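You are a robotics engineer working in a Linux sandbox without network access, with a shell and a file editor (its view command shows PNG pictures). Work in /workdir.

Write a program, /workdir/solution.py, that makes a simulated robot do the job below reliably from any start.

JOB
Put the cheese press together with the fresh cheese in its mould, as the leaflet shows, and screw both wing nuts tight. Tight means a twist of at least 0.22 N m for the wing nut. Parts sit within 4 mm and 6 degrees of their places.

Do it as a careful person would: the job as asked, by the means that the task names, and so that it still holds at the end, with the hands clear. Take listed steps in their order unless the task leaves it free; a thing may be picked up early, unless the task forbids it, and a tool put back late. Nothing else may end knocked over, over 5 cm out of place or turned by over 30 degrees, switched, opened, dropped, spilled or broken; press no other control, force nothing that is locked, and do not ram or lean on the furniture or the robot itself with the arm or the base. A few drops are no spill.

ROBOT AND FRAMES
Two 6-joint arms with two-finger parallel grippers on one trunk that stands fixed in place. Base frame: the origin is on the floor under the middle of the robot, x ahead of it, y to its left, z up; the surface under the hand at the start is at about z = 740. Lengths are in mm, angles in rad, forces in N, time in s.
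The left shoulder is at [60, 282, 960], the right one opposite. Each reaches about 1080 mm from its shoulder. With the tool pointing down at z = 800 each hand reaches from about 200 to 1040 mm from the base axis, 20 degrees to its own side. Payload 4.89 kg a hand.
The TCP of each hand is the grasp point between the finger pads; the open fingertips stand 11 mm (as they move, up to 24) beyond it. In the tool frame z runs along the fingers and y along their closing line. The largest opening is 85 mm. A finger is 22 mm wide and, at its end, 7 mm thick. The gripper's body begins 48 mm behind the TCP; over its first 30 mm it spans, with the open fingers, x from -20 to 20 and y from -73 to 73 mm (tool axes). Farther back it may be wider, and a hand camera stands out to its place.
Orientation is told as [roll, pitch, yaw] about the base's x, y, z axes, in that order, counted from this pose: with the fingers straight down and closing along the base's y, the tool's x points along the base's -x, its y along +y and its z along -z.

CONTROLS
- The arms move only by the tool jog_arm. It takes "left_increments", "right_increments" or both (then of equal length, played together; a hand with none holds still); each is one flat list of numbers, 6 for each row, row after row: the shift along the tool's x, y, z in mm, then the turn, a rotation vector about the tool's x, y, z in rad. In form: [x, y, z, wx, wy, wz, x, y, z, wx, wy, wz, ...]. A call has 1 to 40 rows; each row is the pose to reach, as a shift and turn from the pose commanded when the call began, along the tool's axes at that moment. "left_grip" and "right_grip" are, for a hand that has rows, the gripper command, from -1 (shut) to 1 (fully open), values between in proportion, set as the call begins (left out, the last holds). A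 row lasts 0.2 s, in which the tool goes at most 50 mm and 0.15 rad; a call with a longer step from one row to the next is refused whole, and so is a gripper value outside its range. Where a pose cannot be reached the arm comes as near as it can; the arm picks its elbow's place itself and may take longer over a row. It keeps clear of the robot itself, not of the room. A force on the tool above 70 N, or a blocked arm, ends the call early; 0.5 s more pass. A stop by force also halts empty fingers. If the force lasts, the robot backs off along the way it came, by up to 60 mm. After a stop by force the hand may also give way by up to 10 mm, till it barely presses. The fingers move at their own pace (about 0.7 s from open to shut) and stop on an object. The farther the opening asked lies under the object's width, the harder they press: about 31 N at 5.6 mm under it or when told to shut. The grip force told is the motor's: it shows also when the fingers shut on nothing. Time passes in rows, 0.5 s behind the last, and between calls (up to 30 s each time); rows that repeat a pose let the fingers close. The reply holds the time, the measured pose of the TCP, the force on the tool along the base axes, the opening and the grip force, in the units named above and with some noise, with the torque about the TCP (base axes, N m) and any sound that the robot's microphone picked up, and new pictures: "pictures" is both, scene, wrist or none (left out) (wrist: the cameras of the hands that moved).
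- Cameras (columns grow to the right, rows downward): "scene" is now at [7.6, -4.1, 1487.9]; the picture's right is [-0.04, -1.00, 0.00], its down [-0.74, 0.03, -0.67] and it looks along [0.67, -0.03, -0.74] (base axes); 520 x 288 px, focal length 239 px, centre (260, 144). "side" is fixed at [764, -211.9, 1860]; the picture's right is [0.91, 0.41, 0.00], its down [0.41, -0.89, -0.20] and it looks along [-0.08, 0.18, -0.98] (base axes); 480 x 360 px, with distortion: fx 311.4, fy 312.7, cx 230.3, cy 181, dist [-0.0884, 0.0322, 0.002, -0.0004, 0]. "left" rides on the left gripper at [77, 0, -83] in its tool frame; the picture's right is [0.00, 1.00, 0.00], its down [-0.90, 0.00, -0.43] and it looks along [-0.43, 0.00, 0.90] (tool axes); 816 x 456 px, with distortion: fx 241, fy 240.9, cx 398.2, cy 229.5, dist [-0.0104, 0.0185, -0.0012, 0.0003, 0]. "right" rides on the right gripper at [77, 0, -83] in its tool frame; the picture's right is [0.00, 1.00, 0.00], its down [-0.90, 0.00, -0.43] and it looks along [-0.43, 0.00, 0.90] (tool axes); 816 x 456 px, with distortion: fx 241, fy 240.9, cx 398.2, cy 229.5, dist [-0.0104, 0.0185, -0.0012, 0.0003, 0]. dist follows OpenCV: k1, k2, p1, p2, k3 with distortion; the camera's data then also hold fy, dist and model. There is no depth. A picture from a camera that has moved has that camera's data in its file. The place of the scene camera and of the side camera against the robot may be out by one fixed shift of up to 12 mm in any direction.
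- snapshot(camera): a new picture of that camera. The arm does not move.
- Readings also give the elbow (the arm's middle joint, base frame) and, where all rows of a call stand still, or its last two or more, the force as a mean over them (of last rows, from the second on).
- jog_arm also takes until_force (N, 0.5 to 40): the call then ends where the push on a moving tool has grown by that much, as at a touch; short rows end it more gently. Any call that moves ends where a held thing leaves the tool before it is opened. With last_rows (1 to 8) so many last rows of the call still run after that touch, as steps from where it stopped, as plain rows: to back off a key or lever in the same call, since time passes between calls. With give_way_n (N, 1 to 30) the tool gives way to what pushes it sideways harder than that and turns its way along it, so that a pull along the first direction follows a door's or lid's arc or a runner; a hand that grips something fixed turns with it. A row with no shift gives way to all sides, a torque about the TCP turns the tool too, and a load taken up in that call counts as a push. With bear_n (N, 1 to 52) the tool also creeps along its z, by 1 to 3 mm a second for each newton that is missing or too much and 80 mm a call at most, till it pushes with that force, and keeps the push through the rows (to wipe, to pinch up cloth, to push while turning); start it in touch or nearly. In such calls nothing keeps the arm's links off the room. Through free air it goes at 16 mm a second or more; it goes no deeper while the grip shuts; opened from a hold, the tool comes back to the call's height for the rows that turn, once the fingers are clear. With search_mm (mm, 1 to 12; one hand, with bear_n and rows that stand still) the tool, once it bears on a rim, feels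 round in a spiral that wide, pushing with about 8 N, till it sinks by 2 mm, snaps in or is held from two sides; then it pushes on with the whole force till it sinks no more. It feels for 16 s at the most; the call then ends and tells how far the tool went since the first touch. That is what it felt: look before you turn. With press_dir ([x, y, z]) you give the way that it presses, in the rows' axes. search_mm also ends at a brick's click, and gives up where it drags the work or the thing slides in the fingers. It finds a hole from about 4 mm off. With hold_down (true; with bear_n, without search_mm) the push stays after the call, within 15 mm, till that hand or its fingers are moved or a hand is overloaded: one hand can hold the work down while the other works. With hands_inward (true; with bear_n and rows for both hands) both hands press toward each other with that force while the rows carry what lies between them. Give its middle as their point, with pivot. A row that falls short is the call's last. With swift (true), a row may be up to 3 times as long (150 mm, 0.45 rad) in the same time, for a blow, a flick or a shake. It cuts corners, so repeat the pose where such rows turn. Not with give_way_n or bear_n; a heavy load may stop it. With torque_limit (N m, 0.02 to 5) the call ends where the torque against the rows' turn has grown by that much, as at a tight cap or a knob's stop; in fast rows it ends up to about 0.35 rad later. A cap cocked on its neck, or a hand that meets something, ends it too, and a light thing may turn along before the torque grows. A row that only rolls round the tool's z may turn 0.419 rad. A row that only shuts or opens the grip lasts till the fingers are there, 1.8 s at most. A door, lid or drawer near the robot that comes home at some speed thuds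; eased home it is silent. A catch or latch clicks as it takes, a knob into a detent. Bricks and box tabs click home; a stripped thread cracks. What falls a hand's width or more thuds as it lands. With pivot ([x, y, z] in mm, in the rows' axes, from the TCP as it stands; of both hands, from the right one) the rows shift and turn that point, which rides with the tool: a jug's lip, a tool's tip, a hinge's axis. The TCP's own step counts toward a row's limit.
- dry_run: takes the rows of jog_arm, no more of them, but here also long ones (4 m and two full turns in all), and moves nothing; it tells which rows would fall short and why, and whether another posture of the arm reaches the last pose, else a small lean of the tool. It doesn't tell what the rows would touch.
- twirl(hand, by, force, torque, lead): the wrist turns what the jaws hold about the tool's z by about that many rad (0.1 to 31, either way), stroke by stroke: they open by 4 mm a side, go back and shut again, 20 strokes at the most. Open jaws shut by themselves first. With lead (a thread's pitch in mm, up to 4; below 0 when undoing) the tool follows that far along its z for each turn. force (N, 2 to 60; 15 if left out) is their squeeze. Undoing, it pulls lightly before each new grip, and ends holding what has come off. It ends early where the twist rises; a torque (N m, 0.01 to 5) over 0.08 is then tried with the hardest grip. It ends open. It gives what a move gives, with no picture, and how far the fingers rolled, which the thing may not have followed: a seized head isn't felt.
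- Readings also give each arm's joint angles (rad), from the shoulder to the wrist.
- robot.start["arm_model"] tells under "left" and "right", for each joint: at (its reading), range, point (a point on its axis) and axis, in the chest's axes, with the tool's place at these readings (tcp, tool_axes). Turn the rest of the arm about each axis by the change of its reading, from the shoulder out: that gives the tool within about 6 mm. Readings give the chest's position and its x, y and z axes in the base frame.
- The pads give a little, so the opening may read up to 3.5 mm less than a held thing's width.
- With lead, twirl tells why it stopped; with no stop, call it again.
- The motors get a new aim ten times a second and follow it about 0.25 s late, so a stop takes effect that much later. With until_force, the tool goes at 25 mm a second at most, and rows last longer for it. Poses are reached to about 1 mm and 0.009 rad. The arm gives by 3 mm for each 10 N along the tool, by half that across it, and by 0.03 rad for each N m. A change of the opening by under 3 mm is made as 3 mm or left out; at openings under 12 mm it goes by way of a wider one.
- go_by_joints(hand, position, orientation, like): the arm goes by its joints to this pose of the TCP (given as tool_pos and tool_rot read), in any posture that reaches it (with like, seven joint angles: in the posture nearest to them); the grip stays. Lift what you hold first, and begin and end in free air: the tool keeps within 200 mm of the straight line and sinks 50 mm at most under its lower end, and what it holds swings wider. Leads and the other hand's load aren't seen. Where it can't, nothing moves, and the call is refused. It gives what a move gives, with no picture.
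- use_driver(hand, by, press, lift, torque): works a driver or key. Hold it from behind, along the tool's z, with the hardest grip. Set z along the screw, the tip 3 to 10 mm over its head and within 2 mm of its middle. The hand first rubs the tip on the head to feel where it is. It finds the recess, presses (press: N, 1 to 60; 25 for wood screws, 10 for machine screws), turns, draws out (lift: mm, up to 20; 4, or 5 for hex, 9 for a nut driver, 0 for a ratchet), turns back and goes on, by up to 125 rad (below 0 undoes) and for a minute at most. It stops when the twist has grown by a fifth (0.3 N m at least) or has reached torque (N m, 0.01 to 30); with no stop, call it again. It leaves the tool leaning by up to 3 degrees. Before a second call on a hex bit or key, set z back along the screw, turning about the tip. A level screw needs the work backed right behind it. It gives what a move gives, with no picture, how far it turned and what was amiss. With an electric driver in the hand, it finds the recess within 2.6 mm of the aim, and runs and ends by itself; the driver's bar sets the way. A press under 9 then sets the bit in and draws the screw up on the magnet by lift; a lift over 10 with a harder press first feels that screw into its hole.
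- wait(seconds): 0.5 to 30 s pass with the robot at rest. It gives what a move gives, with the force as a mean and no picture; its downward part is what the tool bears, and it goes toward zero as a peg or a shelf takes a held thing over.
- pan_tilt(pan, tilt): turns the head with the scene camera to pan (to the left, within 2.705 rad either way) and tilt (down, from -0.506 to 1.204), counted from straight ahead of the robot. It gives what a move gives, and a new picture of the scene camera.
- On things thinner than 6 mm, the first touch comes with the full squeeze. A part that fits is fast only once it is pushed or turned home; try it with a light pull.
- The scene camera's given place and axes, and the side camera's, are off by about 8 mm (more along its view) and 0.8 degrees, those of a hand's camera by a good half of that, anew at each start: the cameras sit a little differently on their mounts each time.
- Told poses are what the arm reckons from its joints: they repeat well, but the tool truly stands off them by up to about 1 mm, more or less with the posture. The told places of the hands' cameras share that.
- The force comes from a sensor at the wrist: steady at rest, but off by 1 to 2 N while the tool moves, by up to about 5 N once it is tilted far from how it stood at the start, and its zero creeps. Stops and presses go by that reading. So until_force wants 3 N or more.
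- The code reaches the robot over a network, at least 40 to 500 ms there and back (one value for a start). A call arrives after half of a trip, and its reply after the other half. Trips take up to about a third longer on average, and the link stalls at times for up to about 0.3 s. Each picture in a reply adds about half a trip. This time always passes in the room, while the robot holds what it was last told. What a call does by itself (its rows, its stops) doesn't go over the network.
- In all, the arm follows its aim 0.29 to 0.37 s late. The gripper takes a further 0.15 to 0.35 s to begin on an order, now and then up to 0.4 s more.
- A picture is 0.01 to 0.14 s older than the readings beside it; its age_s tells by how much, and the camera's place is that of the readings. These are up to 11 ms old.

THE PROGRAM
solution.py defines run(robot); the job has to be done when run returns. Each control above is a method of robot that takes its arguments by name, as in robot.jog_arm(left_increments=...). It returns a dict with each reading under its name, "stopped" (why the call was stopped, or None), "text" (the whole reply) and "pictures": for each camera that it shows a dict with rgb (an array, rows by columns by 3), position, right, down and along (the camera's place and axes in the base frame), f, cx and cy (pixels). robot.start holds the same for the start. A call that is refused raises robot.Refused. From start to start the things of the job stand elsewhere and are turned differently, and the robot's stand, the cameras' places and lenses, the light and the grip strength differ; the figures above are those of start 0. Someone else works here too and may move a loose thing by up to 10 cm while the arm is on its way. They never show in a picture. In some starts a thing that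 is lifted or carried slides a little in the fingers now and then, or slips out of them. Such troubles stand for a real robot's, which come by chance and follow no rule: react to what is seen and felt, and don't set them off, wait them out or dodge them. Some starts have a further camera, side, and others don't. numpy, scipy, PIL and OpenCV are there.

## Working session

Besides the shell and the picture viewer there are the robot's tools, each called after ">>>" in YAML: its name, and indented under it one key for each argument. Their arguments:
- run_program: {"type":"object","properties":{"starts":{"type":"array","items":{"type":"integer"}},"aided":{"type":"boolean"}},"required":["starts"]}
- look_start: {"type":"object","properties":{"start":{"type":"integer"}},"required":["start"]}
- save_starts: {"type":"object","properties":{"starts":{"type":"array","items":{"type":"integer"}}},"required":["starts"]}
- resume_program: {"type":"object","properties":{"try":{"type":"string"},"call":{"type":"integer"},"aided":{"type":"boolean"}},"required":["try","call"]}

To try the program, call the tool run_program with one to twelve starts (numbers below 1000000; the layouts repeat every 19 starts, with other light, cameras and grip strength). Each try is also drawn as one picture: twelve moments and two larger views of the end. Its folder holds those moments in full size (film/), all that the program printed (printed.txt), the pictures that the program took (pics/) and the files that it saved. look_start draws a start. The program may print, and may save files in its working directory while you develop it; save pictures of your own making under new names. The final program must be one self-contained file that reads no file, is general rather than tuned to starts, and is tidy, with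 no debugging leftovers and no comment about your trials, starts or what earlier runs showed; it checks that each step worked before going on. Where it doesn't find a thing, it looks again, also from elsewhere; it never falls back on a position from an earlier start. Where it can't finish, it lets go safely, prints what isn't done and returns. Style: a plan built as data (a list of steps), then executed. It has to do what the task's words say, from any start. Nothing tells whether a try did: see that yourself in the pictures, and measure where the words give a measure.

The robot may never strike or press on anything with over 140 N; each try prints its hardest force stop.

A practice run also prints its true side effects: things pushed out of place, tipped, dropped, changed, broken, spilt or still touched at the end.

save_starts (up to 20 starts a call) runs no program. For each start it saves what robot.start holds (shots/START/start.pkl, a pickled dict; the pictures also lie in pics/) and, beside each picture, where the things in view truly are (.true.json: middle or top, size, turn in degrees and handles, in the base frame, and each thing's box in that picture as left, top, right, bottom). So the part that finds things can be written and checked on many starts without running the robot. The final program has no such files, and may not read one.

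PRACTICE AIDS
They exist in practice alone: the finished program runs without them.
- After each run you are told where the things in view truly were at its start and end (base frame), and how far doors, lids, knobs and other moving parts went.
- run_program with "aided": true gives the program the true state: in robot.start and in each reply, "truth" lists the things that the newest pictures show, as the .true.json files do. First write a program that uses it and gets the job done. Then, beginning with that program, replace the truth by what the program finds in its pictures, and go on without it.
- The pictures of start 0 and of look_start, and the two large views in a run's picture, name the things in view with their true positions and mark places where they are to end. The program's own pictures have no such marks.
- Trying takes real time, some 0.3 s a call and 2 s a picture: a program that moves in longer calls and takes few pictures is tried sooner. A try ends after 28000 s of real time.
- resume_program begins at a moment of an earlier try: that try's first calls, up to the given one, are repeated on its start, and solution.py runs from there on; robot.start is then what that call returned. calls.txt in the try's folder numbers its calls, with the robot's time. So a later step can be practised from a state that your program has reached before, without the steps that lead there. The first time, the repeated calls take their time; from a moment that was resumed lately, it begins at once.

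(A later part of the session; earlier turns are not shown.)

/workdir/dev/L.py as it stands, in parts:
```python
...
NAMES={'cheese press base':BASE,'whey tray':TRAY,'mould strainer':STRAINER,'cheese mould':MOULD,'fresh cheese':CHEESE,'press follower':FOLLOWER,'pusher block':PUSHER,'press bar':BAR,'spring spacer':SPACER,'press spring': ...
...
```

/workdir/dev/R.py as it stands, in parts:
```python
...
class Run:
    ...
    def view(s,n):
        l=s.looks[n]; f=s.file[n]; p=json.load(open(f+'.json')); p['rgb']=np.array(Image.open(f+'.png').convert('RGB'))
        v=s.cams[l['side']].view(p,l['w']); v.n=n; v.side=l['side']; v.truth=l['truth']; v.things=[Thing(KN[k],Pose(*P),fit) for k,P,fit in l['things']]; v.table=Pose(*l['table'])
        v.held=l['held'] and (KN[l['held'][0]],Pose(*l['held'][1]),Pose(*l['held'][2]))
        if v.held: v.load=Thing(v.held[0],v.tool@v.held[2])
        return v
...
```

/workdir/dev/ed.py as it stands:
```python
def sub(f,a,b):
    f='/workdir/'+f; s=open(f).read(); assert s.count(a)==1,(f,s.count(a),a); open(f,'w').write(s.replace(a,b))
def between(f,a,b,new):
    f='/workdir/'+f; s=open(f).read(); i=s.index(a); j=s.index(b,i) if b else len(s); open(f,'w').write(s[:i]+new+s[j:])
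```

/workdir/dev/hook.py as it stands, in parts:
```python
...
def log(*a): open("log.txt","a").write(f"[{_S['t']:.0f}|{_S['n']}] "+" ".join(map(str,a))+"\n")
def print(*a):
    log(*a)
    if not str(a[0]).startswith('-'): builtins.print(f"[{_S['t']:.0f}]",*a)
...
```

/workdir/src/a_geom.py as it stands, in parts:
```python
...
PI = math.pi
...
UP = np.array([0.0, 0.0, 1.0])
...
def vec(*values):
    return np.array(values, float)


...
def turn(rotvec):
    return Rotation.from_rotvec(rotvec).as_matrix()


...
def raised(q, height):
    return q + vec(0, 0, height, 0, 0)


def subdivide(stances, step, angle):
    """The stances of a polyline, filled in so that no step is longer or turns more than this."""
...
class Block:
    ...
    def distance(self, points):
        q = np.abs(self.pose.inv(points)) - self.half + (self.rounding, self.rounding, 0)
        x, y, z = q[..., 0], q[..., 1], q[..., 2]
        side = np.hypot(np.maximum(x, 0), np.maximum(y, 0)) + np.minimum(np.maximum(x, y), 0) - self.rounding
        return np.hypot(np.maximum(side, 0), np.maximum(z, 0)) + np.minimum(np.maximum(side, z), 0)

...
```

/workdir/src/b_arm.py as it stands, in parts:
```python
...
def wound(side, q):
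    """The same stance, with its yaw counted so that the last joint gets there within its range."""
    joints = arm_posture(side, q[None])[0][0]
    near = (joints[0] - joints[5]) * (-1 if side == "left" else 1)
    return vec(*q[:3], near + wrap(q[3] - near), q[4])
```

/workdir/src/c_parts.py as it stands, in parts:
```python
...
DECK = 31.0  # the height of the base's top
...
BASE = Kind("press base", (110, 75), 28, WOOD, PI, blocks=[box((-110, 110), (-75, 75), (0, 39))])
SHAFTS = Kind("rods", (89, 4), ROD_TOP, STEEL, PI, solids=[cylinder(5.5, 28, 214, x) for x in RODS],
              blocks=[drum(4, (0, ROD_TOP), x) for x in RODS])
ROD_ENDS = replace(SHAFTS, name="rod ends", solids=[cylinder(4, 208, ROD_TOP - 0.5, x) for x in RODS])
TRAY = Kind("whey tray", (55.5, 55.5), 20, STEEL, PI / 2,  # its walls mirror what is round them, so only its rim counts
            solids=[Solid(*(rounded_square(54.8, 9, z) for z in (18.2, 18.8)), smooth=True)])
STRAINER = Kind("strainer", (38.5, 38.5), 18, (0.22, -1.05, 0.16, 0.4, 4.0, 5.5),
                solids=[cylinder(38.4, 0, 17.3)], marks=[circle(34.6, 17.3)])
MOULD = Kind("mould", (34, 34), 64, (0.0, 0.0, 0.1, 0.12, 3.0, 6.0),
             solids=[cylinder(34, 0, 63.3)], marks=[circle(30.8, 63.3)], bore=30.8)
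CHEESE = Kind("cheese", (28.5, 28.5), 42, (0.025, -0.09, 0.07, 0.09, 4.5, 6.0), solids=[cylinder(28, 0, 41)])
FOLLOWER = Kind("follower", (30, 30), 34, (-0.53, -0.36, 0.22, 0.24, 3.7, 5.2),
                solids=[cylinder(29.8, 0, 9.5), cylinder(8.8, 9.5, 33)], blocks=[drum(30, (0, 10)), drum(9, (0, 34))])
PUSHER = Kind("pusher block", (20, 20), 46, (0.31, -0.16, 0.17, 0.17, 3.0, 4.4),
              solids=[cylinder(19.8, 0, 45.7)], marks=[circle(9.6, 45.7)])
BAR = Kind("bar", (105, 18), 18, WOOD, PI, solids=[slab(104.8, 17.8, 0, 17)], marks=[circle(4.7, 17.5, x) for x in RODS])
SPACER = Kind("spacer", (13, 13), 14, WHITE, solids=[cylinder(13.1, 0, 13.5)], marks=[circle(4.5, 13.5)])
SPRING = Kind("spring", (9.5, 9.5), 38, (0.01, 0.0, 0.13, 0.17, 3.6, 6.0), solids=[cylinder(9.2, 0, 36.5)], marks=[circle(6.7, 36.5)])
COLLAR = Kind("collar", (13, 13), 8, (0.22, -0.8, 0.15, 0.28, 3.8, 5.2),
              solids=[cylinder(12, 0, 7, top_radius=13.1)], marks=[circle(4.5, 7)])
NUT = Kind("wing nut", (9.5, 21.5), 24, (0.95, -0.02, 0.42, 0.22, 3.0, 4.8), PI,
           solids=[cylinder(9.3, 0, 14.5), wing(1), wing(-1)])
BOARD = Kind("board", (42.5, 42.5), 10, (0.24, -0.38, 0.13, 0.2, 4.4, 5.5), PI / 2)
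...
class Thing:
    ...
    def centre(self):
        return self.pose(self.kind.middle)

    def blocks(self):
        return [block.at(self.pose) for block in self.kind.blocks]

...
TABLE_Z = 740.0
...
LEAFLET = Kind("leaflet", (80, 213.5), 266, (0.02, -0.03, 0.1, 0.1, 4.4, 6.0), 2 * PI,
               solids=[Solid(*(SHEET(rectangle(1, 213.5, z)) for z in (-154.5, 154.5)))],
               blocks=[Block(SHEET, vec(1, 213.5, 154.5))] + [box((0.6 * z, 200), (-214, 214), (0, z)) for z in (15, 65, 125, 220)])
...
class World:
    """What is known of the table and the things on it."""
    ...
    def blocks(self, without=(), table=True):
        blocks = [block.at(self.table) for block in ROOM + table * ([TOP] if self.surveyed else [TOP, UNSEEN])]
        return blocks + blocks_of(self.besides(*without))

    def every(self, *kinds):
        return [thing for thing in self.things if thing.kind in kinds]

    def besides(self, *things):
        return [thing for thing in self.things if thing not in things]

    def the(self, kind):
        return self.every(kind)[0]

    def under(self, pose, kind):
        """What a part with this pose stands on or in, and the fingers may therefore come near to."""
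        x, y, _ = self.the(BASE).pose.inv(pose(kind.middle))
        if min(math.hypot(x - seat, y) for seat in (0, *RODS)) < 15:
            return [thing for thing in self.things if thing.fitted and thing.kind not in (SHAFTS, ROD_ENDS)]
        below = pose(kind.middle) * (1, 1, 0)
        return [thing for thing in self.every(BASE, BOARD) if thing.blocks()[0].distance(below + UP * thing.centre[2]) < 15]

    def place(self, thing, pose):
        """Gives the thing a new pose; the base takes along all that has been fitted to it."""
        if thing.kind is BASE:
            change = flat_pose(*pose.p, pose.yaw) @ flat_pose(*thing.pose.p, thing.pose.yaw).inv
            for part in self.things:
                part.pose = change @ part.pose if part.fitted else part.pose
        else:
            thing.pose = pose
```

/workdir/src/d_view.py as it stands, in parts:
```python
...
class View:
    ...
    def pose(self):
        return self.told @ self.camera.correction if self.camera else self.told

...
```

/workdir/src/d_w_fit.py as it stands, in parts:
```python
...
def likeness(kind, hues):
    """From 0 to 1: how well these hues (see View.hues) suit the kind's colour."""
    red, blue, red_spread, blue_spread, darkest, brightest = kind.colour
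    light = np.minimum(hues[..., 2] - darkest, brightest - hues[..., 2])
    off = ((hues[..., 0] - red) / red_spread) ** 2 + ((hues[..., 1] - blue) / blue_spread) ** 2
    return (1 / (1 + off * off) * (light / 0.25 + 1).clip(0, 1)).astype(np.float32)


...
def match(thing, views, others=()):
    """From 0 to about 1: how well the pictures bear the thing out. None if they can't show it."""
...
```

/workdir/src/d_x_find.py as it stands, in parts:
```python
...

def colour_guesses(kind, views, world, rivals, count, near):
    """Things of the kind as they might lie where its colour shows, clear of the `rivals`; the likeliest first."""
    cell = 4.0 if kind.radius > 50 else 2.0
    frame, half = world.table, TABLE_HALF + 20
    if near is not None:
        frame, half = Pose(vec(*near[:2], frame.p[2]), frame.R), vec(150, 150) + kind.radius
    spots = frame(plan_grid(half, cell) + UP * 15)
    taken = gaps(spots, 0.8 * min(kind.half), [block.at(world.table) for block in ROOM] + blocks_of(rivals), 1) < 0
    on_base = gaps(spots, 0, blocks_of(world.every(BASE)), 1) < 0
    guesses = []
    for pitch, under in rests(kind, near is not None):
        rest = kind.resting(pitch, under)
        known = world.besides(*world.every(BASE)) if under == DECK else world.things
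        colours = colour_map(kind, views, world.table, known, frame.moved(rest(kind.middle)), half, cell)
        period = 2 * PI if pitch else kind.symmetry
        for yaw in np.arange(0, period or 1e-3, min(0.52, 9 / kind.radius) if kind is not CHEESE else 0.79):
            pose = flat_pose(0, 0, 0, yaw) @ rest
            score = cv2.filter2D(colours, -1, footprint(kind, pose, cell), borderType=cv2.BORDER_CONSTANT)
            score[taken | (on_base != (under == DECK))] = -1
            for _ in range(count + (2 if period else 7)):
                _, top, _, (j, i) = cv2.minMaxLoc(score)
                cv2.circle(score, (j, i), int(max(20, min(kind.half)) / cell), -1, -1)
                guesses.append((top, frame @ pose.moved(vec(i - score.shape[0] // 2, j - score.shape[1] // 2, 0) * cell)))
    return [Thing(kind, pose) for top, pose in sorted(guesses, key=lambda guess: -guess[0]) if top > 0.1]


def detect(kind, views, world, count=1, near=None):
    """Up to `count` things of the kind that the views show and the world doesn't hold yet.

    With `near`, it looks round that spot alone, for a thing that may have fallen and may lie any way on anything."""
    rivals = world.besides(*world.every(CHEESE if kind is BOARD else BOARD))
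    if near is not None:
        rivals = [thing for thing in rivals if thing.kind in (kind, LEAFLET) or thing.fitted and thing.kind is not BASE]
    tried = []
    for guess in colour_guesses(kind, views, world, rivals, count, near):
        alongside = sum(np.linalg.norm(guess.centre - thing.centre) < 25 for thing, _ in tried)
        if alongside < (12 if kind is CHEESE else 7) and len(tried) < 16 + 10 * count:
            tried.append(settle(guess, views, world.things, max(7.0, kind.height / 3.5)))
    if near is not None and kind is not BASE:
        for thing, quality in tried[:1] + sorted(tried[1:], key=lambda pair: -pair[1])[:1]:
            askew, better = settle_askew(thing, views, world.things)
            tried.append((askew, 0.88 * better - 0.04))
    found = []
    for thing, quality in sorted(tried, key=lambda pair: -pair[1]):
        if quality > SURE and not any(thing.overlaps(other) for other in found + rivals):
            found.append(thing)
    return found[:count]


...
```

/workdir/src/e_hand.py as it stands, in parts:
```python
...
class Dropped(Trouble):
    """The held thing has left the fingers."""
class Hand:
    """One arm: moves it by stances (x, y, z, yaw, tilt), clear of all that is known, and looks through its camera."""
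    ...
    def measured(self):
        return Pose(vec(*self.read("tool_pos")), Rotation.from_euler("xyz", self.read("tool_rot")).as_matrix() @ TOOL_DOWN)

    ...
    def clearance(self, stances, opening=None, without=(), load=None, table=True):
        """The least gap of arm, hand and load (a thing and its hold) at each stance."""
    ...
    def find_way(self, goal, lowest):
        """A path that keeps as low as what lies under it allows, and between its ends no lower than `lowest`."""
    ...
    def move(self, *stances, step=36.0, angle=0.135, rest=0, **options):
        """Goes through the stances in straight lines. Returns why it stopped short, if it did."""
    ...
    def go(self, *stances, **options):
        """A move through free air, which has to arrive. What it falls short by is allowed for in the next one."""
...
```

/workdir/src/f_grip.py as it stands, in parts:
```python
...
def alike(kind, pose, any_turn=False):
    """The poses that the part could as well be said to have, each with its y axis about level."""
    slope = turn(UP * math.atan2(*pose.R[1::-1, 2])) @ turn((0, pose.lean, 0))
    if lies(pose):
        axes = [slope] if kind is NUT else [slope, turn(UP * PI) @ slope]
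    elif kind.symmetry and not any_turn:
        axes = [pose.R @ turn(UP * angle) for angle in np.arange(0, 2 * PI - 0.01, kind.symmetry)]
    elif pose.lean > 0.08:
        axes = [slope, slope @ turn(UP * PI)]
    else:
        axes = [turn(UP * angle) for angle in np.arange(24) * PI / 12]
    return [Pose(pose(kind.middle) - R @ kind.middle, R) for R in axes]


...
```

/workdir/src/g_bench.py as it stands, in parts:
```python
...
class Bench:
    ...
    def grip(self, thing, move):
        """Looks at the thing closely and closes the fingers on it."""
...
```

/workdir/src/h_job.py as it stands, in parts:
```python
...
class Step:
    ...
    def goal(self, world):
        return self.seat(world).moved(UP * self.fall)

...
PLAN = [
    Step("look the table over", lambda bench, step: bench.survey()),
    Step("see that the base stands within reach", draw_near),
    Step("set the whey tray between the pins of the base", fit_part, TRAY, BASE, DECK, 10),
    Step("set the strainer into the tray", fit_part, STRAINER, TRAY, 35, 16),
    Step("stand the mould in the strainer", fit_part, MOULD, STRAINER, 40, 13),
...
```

```bash
cd /workdir/dev && python - <<'EOF'
from ed import *
f='src/c_parts.py'
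between(f,'''        x, y, _ = self.the(BASE).pose.inv''','    def place(self','''        centre = pose(kind.middle)
        fixed = [thing for thing in self.besides(*self.every(SHAFTS, ROD_ENDS)) if thing.fitted or thing.kind is BOARD]
        return [thing for thing in fixed for block in thing.blocks()[:1] if thing.pose.p[2] < centre[2]
                and block.distance(vec(*centre[:2], block.pose.p[2])) < 0.6 * min(kind.half)]

''')
f='src/d_x_find.py'
sub(f,'''def colour_guesses(kind, views, world, rivals, count, near):''','''def resembles(kind, other):
    """Whether the other kind's colour might be taken for this one's."""
    return likeness(kind, vec(*other.colour[:2], np.mean(other.colour[4:]))) > 0.3


def colour_guesses(kind, views, world, rivals, count, near):''')
sub(f,'''        known = world.besides(*world.every(BASE)) if under == DECK else world.things
''','''        known = [thing for thing in world.things if under != DECK or not thing.fitted or thing in rivals]
''')
sub(f,'''if thing.kind in (kind, LEAFLET) or thing.fitted and thing.kind is not BASE]''','''if thing.kind in (kind, LEAFLET) or thing.fitted and resembles(kind, thing.kind)]''')
sub('src/f_grip.py','[slope, turn(UP * PI) @ slope]','[slope, slope @ turn((PI, 0, 0))]')
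open('/workdir/dev/x3.py','w').write('''
# ======== development only: lets each part fall once on its way, to practise finding it again
RUN_DOWN=0; del PLAN[-1]
_D=dict(done=set(),rng=None,step=None)
_travel=Hand.travel; _carry=carry_out
def carry_out(bench,step,**k):
    _D['step']=step; return _carry(bench,step,**k)
def _drop_travel(h,goal,lowest=TABLE_Z+90):
    if _D['rng'] is None: _D['rng']=np.random.default_rng(int(h.camera.mount.p.sum()*1e4)%10000+int(h.q[0]))
    rng=_D['rng']
    if not h.thing or _D['step'] in _D['done']: return _travel(h,goal,lowest)
    _D['done'].add(_D['step'])
    rows=subdivide([h.q,*h.find_way(wound(h.side,goal),min(lowest,h.q[2],goal[2]))],20,.135); k=min(int(rng.integers(2,13)),len(rows)-2)
    h.go(*rows[1:k+1]) if k>0 else 0
    tip=rng.random()<.5 and h.thing.kind in (MOULD,CHEESE,PUSHER,SPACER,SPRING)
    if tip:
        for t in rng.permutation([.8,-.7]):
            q=raised(h.q,15); q[4]=t
            if h.clearance(np.linspace(h.q,q,6),load=(h.thing,h.hold)).min()>5: h.go(q); break
    at=h.measured@h.hold
    h.move(*(rows[k+1:k+4] if not tip else [h.q]),opening=h.grip.width+14,rest=2)
    log('  DROP',h.thing.kind.name,at.p,'tip' if tip else '')
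    raise Dropped('test')
Hand.travel=_drop_travel
''')
EOF
python - <<'EOF'
from L import *
K=[BASE,SHAFTS,TRAY,STRAINER,MOULD,CHEESE,FOLLOWER,PUSHER,BAR,SPACER,SPRING,COLLAR,NUT]
for k in K: print(k.name,'~',[o.name for o in K if o is not k and resembles(k,o)])
EOF
cat > s8.py <<'EOF'
from R import *
for name,ns,k,near in (('023_start46',(302,304,307),SPRING,(674,-238)),('024_start61',(144,146,149),MOULD,(598,-36)),('024_start61',(144,146,149),STRAINER,(700,0)),('024_start58',(475,477,480),NUT,(557,-298)),('024_start63',(348,350,353),BAR,(621,-395))):
    r=Run(name); a=[n for n in r.looks if n<=ns[-1]][-3:]; V=[r.view(n) for n in a]; t0=time.time()
    W=World(V[0].table,[t for t in V[0].things if not (t.kind is k is STRAINER)],True); f=detect(k,V,W,near=vec(*near,740))
    print(name,a,k.name,[(t.centre,round(math.degrees(t.pose.lean)),round(match(t,V,W.things),2)) for t in f],[(t['centre'],t['tilt']) for t in V[-1].truth if NAMES.get(t['name']) is k],f'{time.time()-t0:.1f}s')
EOF
OMP_NUM_THREADS=1 python s8.py
```

```text
press base ~ ['bar']
rods ~ ['whey tray', 'mould', 'spacer', 'spring']
whey tray ~ ['rods', 'mould', 'spacer', 'spring']
strainer ~ ['collar']
mould ~ ['rods', 'whey tray', 'cheese', 'spacer', 'spring']
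cheese ~ ['mould', 'spacer', 'spring']
follower ~ []
pusher block ~ []
bar ~ ['press base']
spacer ~ ['rods', 'whey tray', 'mould', 'cheese', 'spring']
spring ~ ['rods', 'whey tray', 'mould', 'cheese', 'spacer']
collar ~ ['strainer']
wing nut ~ []
023_start46 [302, 304, 307] spring [(array([ 624.05, -293.91,  748.14]), 90, np.float64(0.45))] [([743.0, -121.0, 929.0], 0), ([624.0, -295.0, 750.0], 90)] 5.3s
024_start61 [144, 146, 149] mould [] [([597.0, -35.0, 781.0], 17)] 9.9s
024_start61 [144, 146, 149] strainer [(array([664.52, -50.79, 749.49]), 0, np.float64(0.62))] [([666.0, -51.0, 749.0], 0)] 4.5s
024_start58 [475, 477, 480] wing nut [(array([ 586.3, -325.9,  749.7]), 93, np.float64(0.72))] [([587.0, -326.0, 750.0], 90), ([510.0, -566.0, 749.0], 90)] 18.8s
024_start63 [348, 350, 353] bar [(array([ 612.22, -405.99,  749.28]), 0, np.float64(0.99))] [([611.0, -406.0, 749.0], 0)] 17.0s
```

```bash
cd /workdir && ls && ls src dev && wc -l src/*.py
```

```text
__pycache__
dev
pics
runs
shots
show.py
solution.py
src
start0
v
dev:
L.py
R.py
ba.py
c1.py
c2.py
c3.py
cal0.pkl
cals.pkl
camu.py
col1.py
d1.py
d2.py
d3.py
d4.py
e1.py
e10.py
e11.py
e2.py
e3.py
e4.py
e5.py
e6.py
e7.py
e8.py
e9.py
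ed.py
f1.py
f2.py
fake.py
hook.py
lg
lib0.py
lib1.py
m1.py
m2.py
m3.py
mk.sh
mont.py
p1.py
p2.py
plot.py
s1.py
s10.py
s11.py
s12.py
s13.py
s2.py
s3.py
s4.py
s5.py
s6.py
s7.py
s8.py
s9.py
t1.py
t2.py
t3.py
tables.pkl
tr.py
v1.py
world19.pkl
world20.pkl
world21.pkl
world23.pkl
world24.pkl
world25.pkl
world26.pkl
world28.pkl
world32.pkl
world33.pkl
world36.pkl
x1.py
x2.py
x3.py

src:
a_geom.py
b_arm.py
c_parts.py
d_view.py
d_w_fit.py
d_x_find.py
e_hand.py
f_grip.py
g_bench.py
h_job.py
  157 src/a_geom.py
   71 src/b_arm.py
  214 src/c_parts.py
  187 src/d_view.py
  134 src/d_w_fit.py
  167 src/d_x_find.py
  199 src/e_hand.py
  167 src/f_grip.py
  272 src/g_bench.py
  297 src/h_job.py
 1865 total
```

```bash
cd /workdir && cat src/a_geom.py src/b_arm.py src/c_parts.py
```

```text
"""Puts the cheese press together round the fresh cheese and screws both wing nuts tight.

Lengths are in mm, angles in rad, forces in N; places are in the robot's base frame unless a name says otherwise.
"""
import copy
import itertools
import math
from dataclasses import dataclass, field, replace
from functools import cached_property

import cv2
import numpy as np
from scipy.optimize import least_squares
from scipy.spatial.transform import Rotation

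PI = math.pi
rad = math.radians
UP = np.array([0.0, 0.0, 1.0])
TOOL_DOWN = np.diag([-1.0, 1.0, -1.0])
HANDS = ("left", "right")


class Trouble(Exception):
    """A step did not work out; it may be tried again."""


class Hopeless(Trouble):
    """Trying again would not help."""


# ---------------------------------------------------------------- poses

def vec(*values):
    return np.array(values, float)


def unit(v):
    return v / np.maximum(np.linalg.norm(v, axis=-1, keepdims=True), 1e-12)


def wrap(angle, period=2 * PI):
    return (angle + period / 2) % period - period / 2


def heading(angle):
    return vec(math.cos(angle), math.sin(angle), 0)


def turn(rotvec):
    return Rotation.from_rotvec(rotvec).as_matrix()


def rotvec(matrix):
    return Rotation.from_matrix(matrix).as_rotvec()


@dataclass(frozen=True)
class Pose:
    """A place p and axes R (the columns); `a @ b` chains poses and `a(points)` carries points along."""
    p: np.ndarray
    R: np.ndarray = field(default_factory=lambda: np.eye(3))

    def __matmul__(self, other):
        return Pose(self.p + self.R @ other.p, self.R @ other.R)

    def __call__(self, points):
        return np.asarray(points, float) @ self.R.T + self.p

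    @property
    def inv(self):
        return Pose(-self.R.T @ self.p, self.R.T)

    @property
    def yaw(self):
        return math.atan2(self.R[1, 0], self.R[0, 0])

    @property
    def lean(self):
        return math.acos(np.clip(self.R[2, 2], -1, 1))

    def moved(self, shift):
        return Pose(self.p + shift, self.R)


def flat_pose(x, y, z, yaw=0.0):
    return Pose(vec(x, y, z), turn(UP * yaw))


def tool_axes(yaw, tilt):
    """Fingers down and the camera looking toward `yaw`; a tilt over 0 leans the hand that way, camera on top."""
    yaw, tilt = np.broadcast_arrays(yaw, tilt)
    return Rotation.from_euler("ZY", np.stack([yaw, tilt], -1)).as_matrix() @ TOOL_DOWN


def tool_pose(q):
    """The pose of a stance q = (x, y, z, yaw, tilt)."""
    return Pose(np.array(q[:3], float), tool_axes(q[3], q[4]))


def stance_of(pose):
    """The stance nearest to a pose whose closing line is about level."""
    yaw = math.atan2(-pose.R[0, 1], pose.R[1, 1])
    return vec(*pose.p, yaw, math.atan2(-pose.R[:, 2] @ heading(yaw), -pose.R[2, 2]))


def raised(q, height):
    return q + vec(0, 0, height, 0, 0)


def subdivide(stances, step, angle):
    """The stances of a polyline, filled in so that no step is longer or turns more than this."""
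    stances = np.asarray(stances, float)
    out = [stances[:1]]
    for a, b in zip(stances, stances[1:]):
        n = math.ceil(max(np.linalg.norm((b - a)[:3]) / step, np.linalg.norm((b - a)[3:]) / angle) - 1e-9)
        out.append(np.linspace(a, b, max(n, 1) + 1)[1:])
    return np.vstack(out)


@dataclass(frozen=True)
class Block:
    """An obstacle: a box whose upright edges may be rounded, up to a cylinder."""
    pose: Pose
    half: np.ndarray
    rounding: float = 0.0

    def distance(self, points):
        q = np.abs(self.pose.inv(points)) - self.half + (self.rounding, self.rounding, 0)
        x, y, z = q[..., 0], q[..., 1], q[..., 2]
        side = np.hypot(np.maximum(x, 0), np.maximum(y, 0)) + np.minimum(np.maximum(x, y), 0) - self.rounding
        return np.hypot(np.maximum(side, 0), np.maximum(z, 0)) + np.minimum(np.maximum(side, z), 0)

    def at(self, pose):
        return replace(self, pose=pose @ self.pose)


def box(xs, ys, zs):
    limits = np.array([xs, ys, zs], float)
    return Block(Pose(limits.mean(1)), np.ptp(limits, axis=1) / 2)


def drum(radius, zs, x=0.0, y=0.0):
    return replace(box((x - radius, x + radius), (y - radius, y + radius), zs), rounding=radius)


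def gaps(centres, radii, blocks, far=80.0):
    """How far each ball is from the nearest block, up to `far`."""
    points = centres.reshape(-1, 3)
    radii = np.broadcast_to(radii, centres.shape[:-1]).ravel()
    gap = np.full(len(points), far)
    x, y, z = (np.ascontiguousarray(c) for c in points.T)
    for block in blocks:
        (cx, cy, cz), (ex, ey, ez) = block.pose.p, np.abs(block.pose.R) @ block.half + far
        near = np.flatnonzero(np.abs(z - cz) < ez + radii)
        near = near[(np.abs(x[near] - cx) < ex + radii[near]) & (np.abs(y[near] - cy) < ey + radii[near])]
        gap[near] = np.minimum(gap[near], block.distance(points[near]) - radii[near])
    return gap.reshape(centres.shape[:-1])


# ---------------------------------------------------------------- the arm's build

SHOULDER = vec(60, -420, 960)  # of the right arm; the left one is its mirror image
UPPER_ARM, FOREARM, WRIST_LINK, SIDESTEP, WRIST_TO_TCP = 425.0, 392.0, 100.0, 134.0, 242.0
JOINT_RANGE = np.array([(-2.9, 2.9), (-1.6, 1.9), (0.3, 2.8), (-1.1, 4.7), (0.45, 2.7), (-2.98, 2.98)])
PALM = 48.0
FULL_OPENING = 85.0


def fingertip(opening):
    """How far the fingertips stand beyond the TCP; their linkage swings them out as they close."""
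    return 11 + 0.94 * (math.sqrt(57.15 ** 2 - (opening / 2 - 5) ** 2) - 43.1)


def hand_balls(opening):
    """Balls (x, y, z, radius) that fill the gripper, its camera and the last joint, in the tool frame."""
    tip, pad = fingertip(opening), opening / 2
    finger = []
    for back in (3.5, 9, 15, 22, 29, 36):
        r = 3.3 + back / 12
        finger += [(x * (11 - r), pad + r, tip - back, r) for x in (-1, 0, 1)]
    knuckle, joint = vec(pad + 8, tip - 45), vec(pad + 23, tip - 51)
    for x in (-11, 11):
        finger += [(x, *(knuckle + s * (vec(13, -77) - knuckle)), 9) for s in (0, 0.3, 0.6)]
    finger += [(x, *joint, 9) for x in (-5, 5)]
    finger += [(0, *(joint + s * (vec(58, -84 + (85 - opening) / 4) - joint)), 14) for s in (0.5, 1)]
    finger += [(0, 18, -68, 20), (0, 40, -80, 18), (-40, 8, -101, 24)]
    middle = [(0, 0, -68, 20), (0, 0, -95, 40), (0, 0, -125, 40), (52, 0, -105, 20), (80, 0, -100, 23)]
    middle += [(0, 0, z, 44) for z in (-160, -200, -240, -268)]
    return np.vstack([finger, np.array(finger) * (1, -1, 1, 1), middle])


def arm_posture(side, stances):
    """For each stance: the six joint angles, and balls (centres, radii) that fill the arm up to the wrist."""
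    flip = -1.0 if side == "left" else 1.0
    mirror = vec(1, flip, 1)
    R = tool_axes(stances[:, 3] * flip, stances[:, 4])
    x, z = R[:, :, 0], R[:, :, 2]
    wrist = stances[:, :3] * mirror - WRIST_TO_TCP * z - SHOULDER
    q1 = np.arctan2(wrist[:, 1], wrist[:, 0]) - np.arcsin(SIDESTEP / np.hypot(*wrist.T[:2]).clip(SIDESTEP))
    out = np.stack([np.cos(q1), np.sin(q1), 0 * q1], -1)
    across = np.cross(UP, out)
    link = unit(np.cross(z, across))
    fore_end = wrist - WRIST_LINK * link - SIDESTEP * across
    ahead, high = (fore_end * out).sum(1), fore_end[:, 2]
    q4 = np.arccos(((ahead ** 2 + high ** 2 - UPPER_ARM ** 2 - FOREARM ** 2) / (2 * UPPER_ARM * FOREARM)).clip(-1, 1))
    q2 = np.arctan2(ahead, high) - np.arctan2(FOREARM * np.sin(q4), UPPER_ARM + FOREARM * np.cos(q4))
    q5 = q2 + q4 + np.arctan2(link[:, 2], (link * out).sum(1))
    q6 = np.arccos((z * across).sum(1).clip(-1, 1))
    q7 = np.arctan2((x * np.cross(link, z)).sum(1), -(x * link).sum(1))
    elbow = UPPER_ARM * (out * np.sin(q2)[:, None] + UP * np.cos(q2)[:, None])
    balls = [(wrist - d * link, 44) for d in (50, 95, 128)]
    balls += [(fore_end + d * across, 46) for d in (-22, 20, 60, 100)]
    balls += [(elbow + s * (fore_end - elbow) + 7 * across, 44) for s in np.linspace(0.1, 0.9, 9)]
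    balls += [(elbow + d * across, 64) for d in (0, 70, 145)]
    balls += [(s * elbow + 138 * across, 58) for s in (0.25, 0.45, 0.65, 0.85)]
    centres = (np.stack([c for c, _ in balls], 1) + SHOULDER) * mirror
    return np.stack([q1, q2, q4, q5, q6, q7], -1), centres, np.array([r for _, r in balls], float)


def within_reach(joints):
    return ((joints > JOINT_RANGE[:, 0]) & (joints < JOINT_RANGE[:, 1])).all(-1)


def wound(side, q):
    """The same stance, with its yaw counted so that the last joint gets there within its range."""
    joints = arm_posture(side, q[None])[0][0]
    near = (joints[0] - joints[5]) * (-1 if side == "left" else 1)
    return vec(*q[:3], near + wrap(q[3] - near), q[4])


# ---------------------------------------------------------------- the parts, each with its origin under its middle

class Solid:
    """A convex prism or cone stump: the outline `low` at the bottom and `high` at the top, anticlockwise."""

    def __init__(self, low, high, smooth=False):
        self.corners = np.vstack([low, high])
        next_low, next_high = np.roll(low, -1, 0), np.roll(high, -1, 0)
        sides = unit(np.cross(next_low - low, high - low))
        top = np.tile(unit(np.cross(high[1] - high[0], high[2] - high[1])), (len(low), 1))
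        self.normals = np.vstack([sides, top[:1], -top[:1]])
        self.offsets = (self.normals * np.vstack([low, high[:1], low[:1]])).sum(1)
        self.starts, self.ends = np.vstack([low, high, low]), np.vstack([next_low, next_high, high])
        self.face_a, self.face_b = np.vstack([sides] * 3), np.vstack([-top, top, np.roll(sides, 1, 0)])
        self.sharp = np.repeat([True, True, not smooth], len(low))

    def hides(self, points, eye):
        """Which of the points lie behind or inside this solid, seen from the eye."""
        depth = self.offsets - points @ self.normals.T - 0.3
        rate = (eye - points) @ self.normals.T
        cross = depth / np.where(np.abs(rate) < 1e-9, 1e-9, rate)
        return np.where(rate < 0, cross, 0).max(1, initial=0) < np.where(rate < 0, 1, cross).min(1, initial=1)


def circle(radius, z, x=0.0):
    angles = np.linspace(0, 2 * PI, int(np.clip(12 + radius, 16, 44)), endpoint=False)
    return np.stack([x + radius * np.cos(angles), radius * np.sin(angles), z + 0 * angles], -1)


def rectangle(half_x, half_y, z):
    return np.array([(half_x, -half_y, z), (half_x, half_y, z), (-half_x, half_y, z), (-half_x, -half_y, z)], float)


def rounded_square(half, corner, z):
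    return np.array([(half - corner) * math.sqrt(2) * heading(PI / 4 + k * PI / 2) + corner * heading((k + s) * PI / 2) + UP * z
                     for k in range(4) for s in (0, 1 / 3, 2 / 3, 1)])


def cylinder(radius, z0, z1, x=0.0, top_radius=None):
    low = circle(radius, z0)
    high = low * ((top_radius or radius) / radius) * (1, 1, 0) + UP * z1
    return Solid(low + (x, 0, 0), high + (x, 0, 0), smooth=True)


def slab(half_x, half_y, z0, z1):
    return Solid(rectangle(half_x, half_y, z0), rectangle(half_x, half_y, z1))


def wing(side):
    outline = np.array([(0, 8, 1), (0, 8, 14), (0, 12, 24), (0, 19.5, 24), (0, 21.5, 22), (0, 21.5, 8.3)])
    return Solid(*((outline + (x, 0, 0)) * (side, side, 1) for x in (2, -2)))


@dataclass(eq=False)
class Kind:
    name: str
    half: tuple          # half length, half width
    height: float
    colour: tuple        # its red and blue hue (see View.hues), their spreads, its least and most light
    symmetry: float = 0  # the turn about its axis after which it looks the same; 0 for round things
    solids: list = None
    marks: list = ()     # closed outlines on its upper faces, such as holes
    blocks: list = None  # the room it takes up
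    bore: float = 0      # the radius of an opening that one can look into

    def __post_init__(self):
        (a, b), h = self.half, self.height
        self.solids = self.solids or [slab(a, b, 0, h) if self.symmetry else cylinder(a, 0, h)]
        self.blocks = self.blocks or [box((-a, a), (-b, b), (0, h)) if self.symmetry else drum(a, (0, h))]
        self.middle = UP * h / 2
        self.radius = math.hypot(a, b) if self.symmetry else a
        self.extent = max(np.linalg.norm(solid.corners - self.middle, axis=1).max() for solid in self.solids)

    def hides(self, points, eye):
        hidden = np.any([solid.hides(points, eye) for solid in self.solids], 0)
        if self.bore and eye[2] > self.height:
            at_top = points + (eye - points) * (self.height - points[:, 2:]) / np.maximum(eye[2] - points[:, 2:], 1)
            hidden &= np.maximum(np.hypot(*points.T[:2]), np.hypot(*at_top.T[:2]) + 1) > self.bore
        return hidden

    def resting(self, pitch, under=0.0):
        """Its pose when it rests pitched by so much, its middle over the origin."""
        R = turn((0, pitch, 0))
        low = min(((solid.corners - self.middle) @ R[2]).min() for solid in self.solids) if pitch else -self.height / 2
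        return Pose(UP * (under - low) - R @ self.middle, R)

    def balls(self):
        """Balls (x, y, z, radius) round the part, for carrying it clear of other things."""
        (a, b), h = self.half, self.height
        r = min(a, b, h / 2, 12)
        spread = [np.linspace(-(s - r), s - r, math.ceil(2 * (s - r) / r) + 1) for s in (a, b, h / 2)]
        points = np.array(list(itertools.product(*spread)))
        if not self.symmetry:
            points[:, :2] *= np.minimum(1, (a - r + 1e-6) / (np.hypot(*points.T[:2]) + 1e-6))[:, None]
        return np.c_[points + self.middle, np.full(len(points), r * 1.2)]


DECK = 31.0  # the height of the base's top
RODS, ROD_TOP = (-85.0, 85.0), 237.0
THREAD_TOP, PITCH = 222.0, 1.25  # over the thread the rods end in a plain tip

WOOD = (0.32, -0.49, 0.13, 0.2, 4.2, 5.3)
WHITE = (0.0, 0.0, 0.08, 0.08, 4.2, 6.0)
STEEL = (-0.01, 0.04, 0.09, 0.1, 4.0, 6.0)

BASE = Kind("press base", (110, 75), 28, WOOD, PI, blocks=[box((-110, 110), (-75, 75), (0, 39))])
SHAFTS = Kind("rods", (89, 4), ROD_TOP, STEEL, PI, solids=[cylinder(5.5, 28, 214, x) for x in RODS],
              blocks=[drum(4, (0, ROD_TOP), x) for x in RODS])
ROD_ENDS = replace(SHAFTS, name="rod ends", solids=[cylinder(4, 208, ROD_TOP - 0.5, x) for x in RODS])
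TRAY = Kind("whey tray", (55.5, 55.5), 20, STEEL, PI / 2,  # its walls mirror what is round them, so only its rim counts
            solids=[Solid(*(rounded_square(54.8, 9, z) for z in (18.2, 18.8)), smooth=True)])
STRAINER = Kind("strainer", (38.5, 38.5), 18, (0.22, -1.05, 0.16, 0.4, 4.0, 5.5),
                solids=[cylinder(38.4, 0, 17.3)], marks=[circle(34.6, 17.3)])
MOULD = Kind("mould", (34, 34), 64, (0.0, 0.0, 0.1, 0.12, 3.0, 6.0),
             solids=[cylinder(34, 0, 63.3)], marks=[circle(30.8, 63.3)], bore=30.8)
CHEESE = Kind("cheese", (28.5, 28.5), 42, (0.025, -0.09, 0.07, 0.09, 4.5, 6.0), solids=[cylinder(28, 0, 41)])
FOLLOWER = Kind("follower", (30, 30), 34, (-0.53, -0.36, 0.22, 0.24, 3.7, 5.2),
                solids=[cylinder(29.8, 0, 9.5), cylinder(8.8, 9.5, 33)], blocks=[drum(30, (0, 10)), drum(9, (0, 34))])
PUSHER = Kind("pusher block", (20, 20), 46, (0.31, -0.16, 0.17, 0.17, 3.0, 4.4),
              solids=[cylinder(19.8, 0, 45.7)], marks=[circle(9.6, 45.7)])
BAR = Kind("bar", (105, 18), 18, WOOD, PI, solids=[slab(104.8, 17.8, 0, 17)], marks=[circle(4.7, 17.5, x) for x in RODS])
SPACER = Kind("spacer", (13, 13), 14, WHITE, solids=[cylinder(13.1, 0, 13.5)], marks=[circle(4.5, 13.5)])
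SPRING = Kind("spring", (9.5, 9.5), 38, (0.01, 0.0, 0.13, 0.17, 3.6, 6.0), solids=[cylinder(9.2, 0, 36.5)], marks=[circle(6.7, 36.5)])
COLLAR = Kind("collar", (13, 13), 8, (0.22, -0.8, 0.15, 0.28, 3.8, 5.2),
              solids=[cylinder(12, 0, 7, top_radius=13.1)], marks=[circle(4.5, 7)])
NUT = Kind("wing nut", (9.5, 21.5), 24, (0.95, -0.02, 0.42, 0.22, 3.0, 4.8), PI,
           solids=[cylinder(9.3, 0, 14.5), wing(1), wing(-1)])
BOARD = Kind("board", (42.5, 42.5), 10, (0.24, -0.38, 0.13, 0.2, 4.4, 5.5), PI / 2)


@dataclass(eq=False)
class Thing:
    kind: Kind
    pose: Pose
    fitted: bool = False  # put in its place in the press

    @property
    def centre(self):
        return self.pose(self.kind.middle)

    def blocks(self):
        return [block.at(self.pose) for block in self.kind.blocks]

    def overlaps(self, other):
        balls = self.kind.balls()
        return gaps(self.pose(balls[:, :3]), 0.3 * balls[:, 3], other.blocks()).min() < 0

    def may_hide(self, other, eye):
        a, b = self.centre - eye, other.centre - eye
        spans = sum(math.atan2(t.kind.extent, np.linalg.norm(v)) for t, v in ((self, a), (other, b)))
        return unit(a) @ unit(b) > math.cos(1.3 * spans)


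def blocks_of(things):
    return [block for thing in things for block in thing.blocks()]


# ---------------------------------------------------------------- the work place, counted from the middle of the mat

TABLE_Z = 740.0
MAT_HALF, TABLE_HALF = vec(196.5, 490.5), vec(228.5, 522.5)
MAT_COLOUR, FRAME_COLOUR = vec(62, 73, 97), vec(163, 122, 71)
MAT = Kind("mat", MAT_HALF, 0, (-0.17, 0.27, 0.13, 0.13, 3.7, 4.8), PI, solids=[slab(*MAT_HALF, -0.1, 0)])
SHEET = Pose(vec(0, 0, 0), turn((0, rad(30.5), 0))) @ Pose(vec(1, 0, 154.5))
LEAFLET = Kind("leaflet", (80, 213.5), 266, (0.02, -0.03, 0.1, 0.1, 4.4, 6.0), 2 * PI,
               solids=[Solid(*(SHEET(rectangle(1, 213.5, z)) for z in (-154.5, 154.5)))],
               blocks=[Block(SHEET, vec(1, 213.5, 154.5))] + [box((0.6 * z, 200), (-214, 214), (0, z)) for z in (15, 65, 125, 220)])
TOP = box((-229, 229), (-523, 523), (-60, 0))
ROOM = [box((238, 500), (-800, 1200), (-740, 1500)),      # back wall
        box((-1500, 500), (-800, -535), (-740, 1500)),    # side wall with the door
        drum(28, (208, 264), -330, -520),                 # door knob
        box((-600, 229), (535, 1200), (-60, 0)),          # the next table
        box((-450, 229), (590, 1200), (0, 110)),          # what lies on it
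        box((-20, 229), (680, 1200), (0, 280))]           # its leaflet
UNSEEN = box((-229, 229), (-523, 523), (0, 275))          # nothing on the table stands higher


@dataclass
class World:
    """What is known of the table and the things on it."""
    table: Pose = None
    things: list = field(default_factory=list)
    surveyed: bool = False

    def blocks(self, without=(), table=True):
        blocks = [block.at(self.table) for block in ROOM + table * ([TOP] if self.surveyed else [TOP, UNSEEN])]
        return blocks + blocks_of(self.besides(*without))

    def every(self, *kinds):
        return [thing for thing in self.things if thing.kind in kinds]

    def besides(self, *things):
        return [thing for thing in self.things if thing not in things]

    def the(self, kind):
        return self.every(kind)[0]

    def under(self, pose, kind):
        """What a part with this pose stands on or in, and the fingers may therefore come near to."""
        centre = pose(kind.middle)
        fixed = [thing for thing in self.besides(*self.every(SHAFTS, ROD_ENDS)) if thing.fitted or thing.kind is BOARD]
        return [thing for thing in fixed for block in thing.blocks()[:1] if thing.pose.p[2] < centre[2]
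                and block.distance(vec(*centre[:2], block.pose.p[2])) < 0.6 * min(kind.half)]

    def place(self, thing, pose):
        """Gives the thing a new pose; the base takes along all that has been fitted to it."""
        if thing.kind is BASE:
            change = flat_pose(*pose.p, pose.yaw) @ flat_pose(*thing.pose.p, thing.pose.yaw).inv
            for part in self.things:
                part.pose = change @ part.pose if part.fitted else part.pose
        else:
            thing.pose = pose
```

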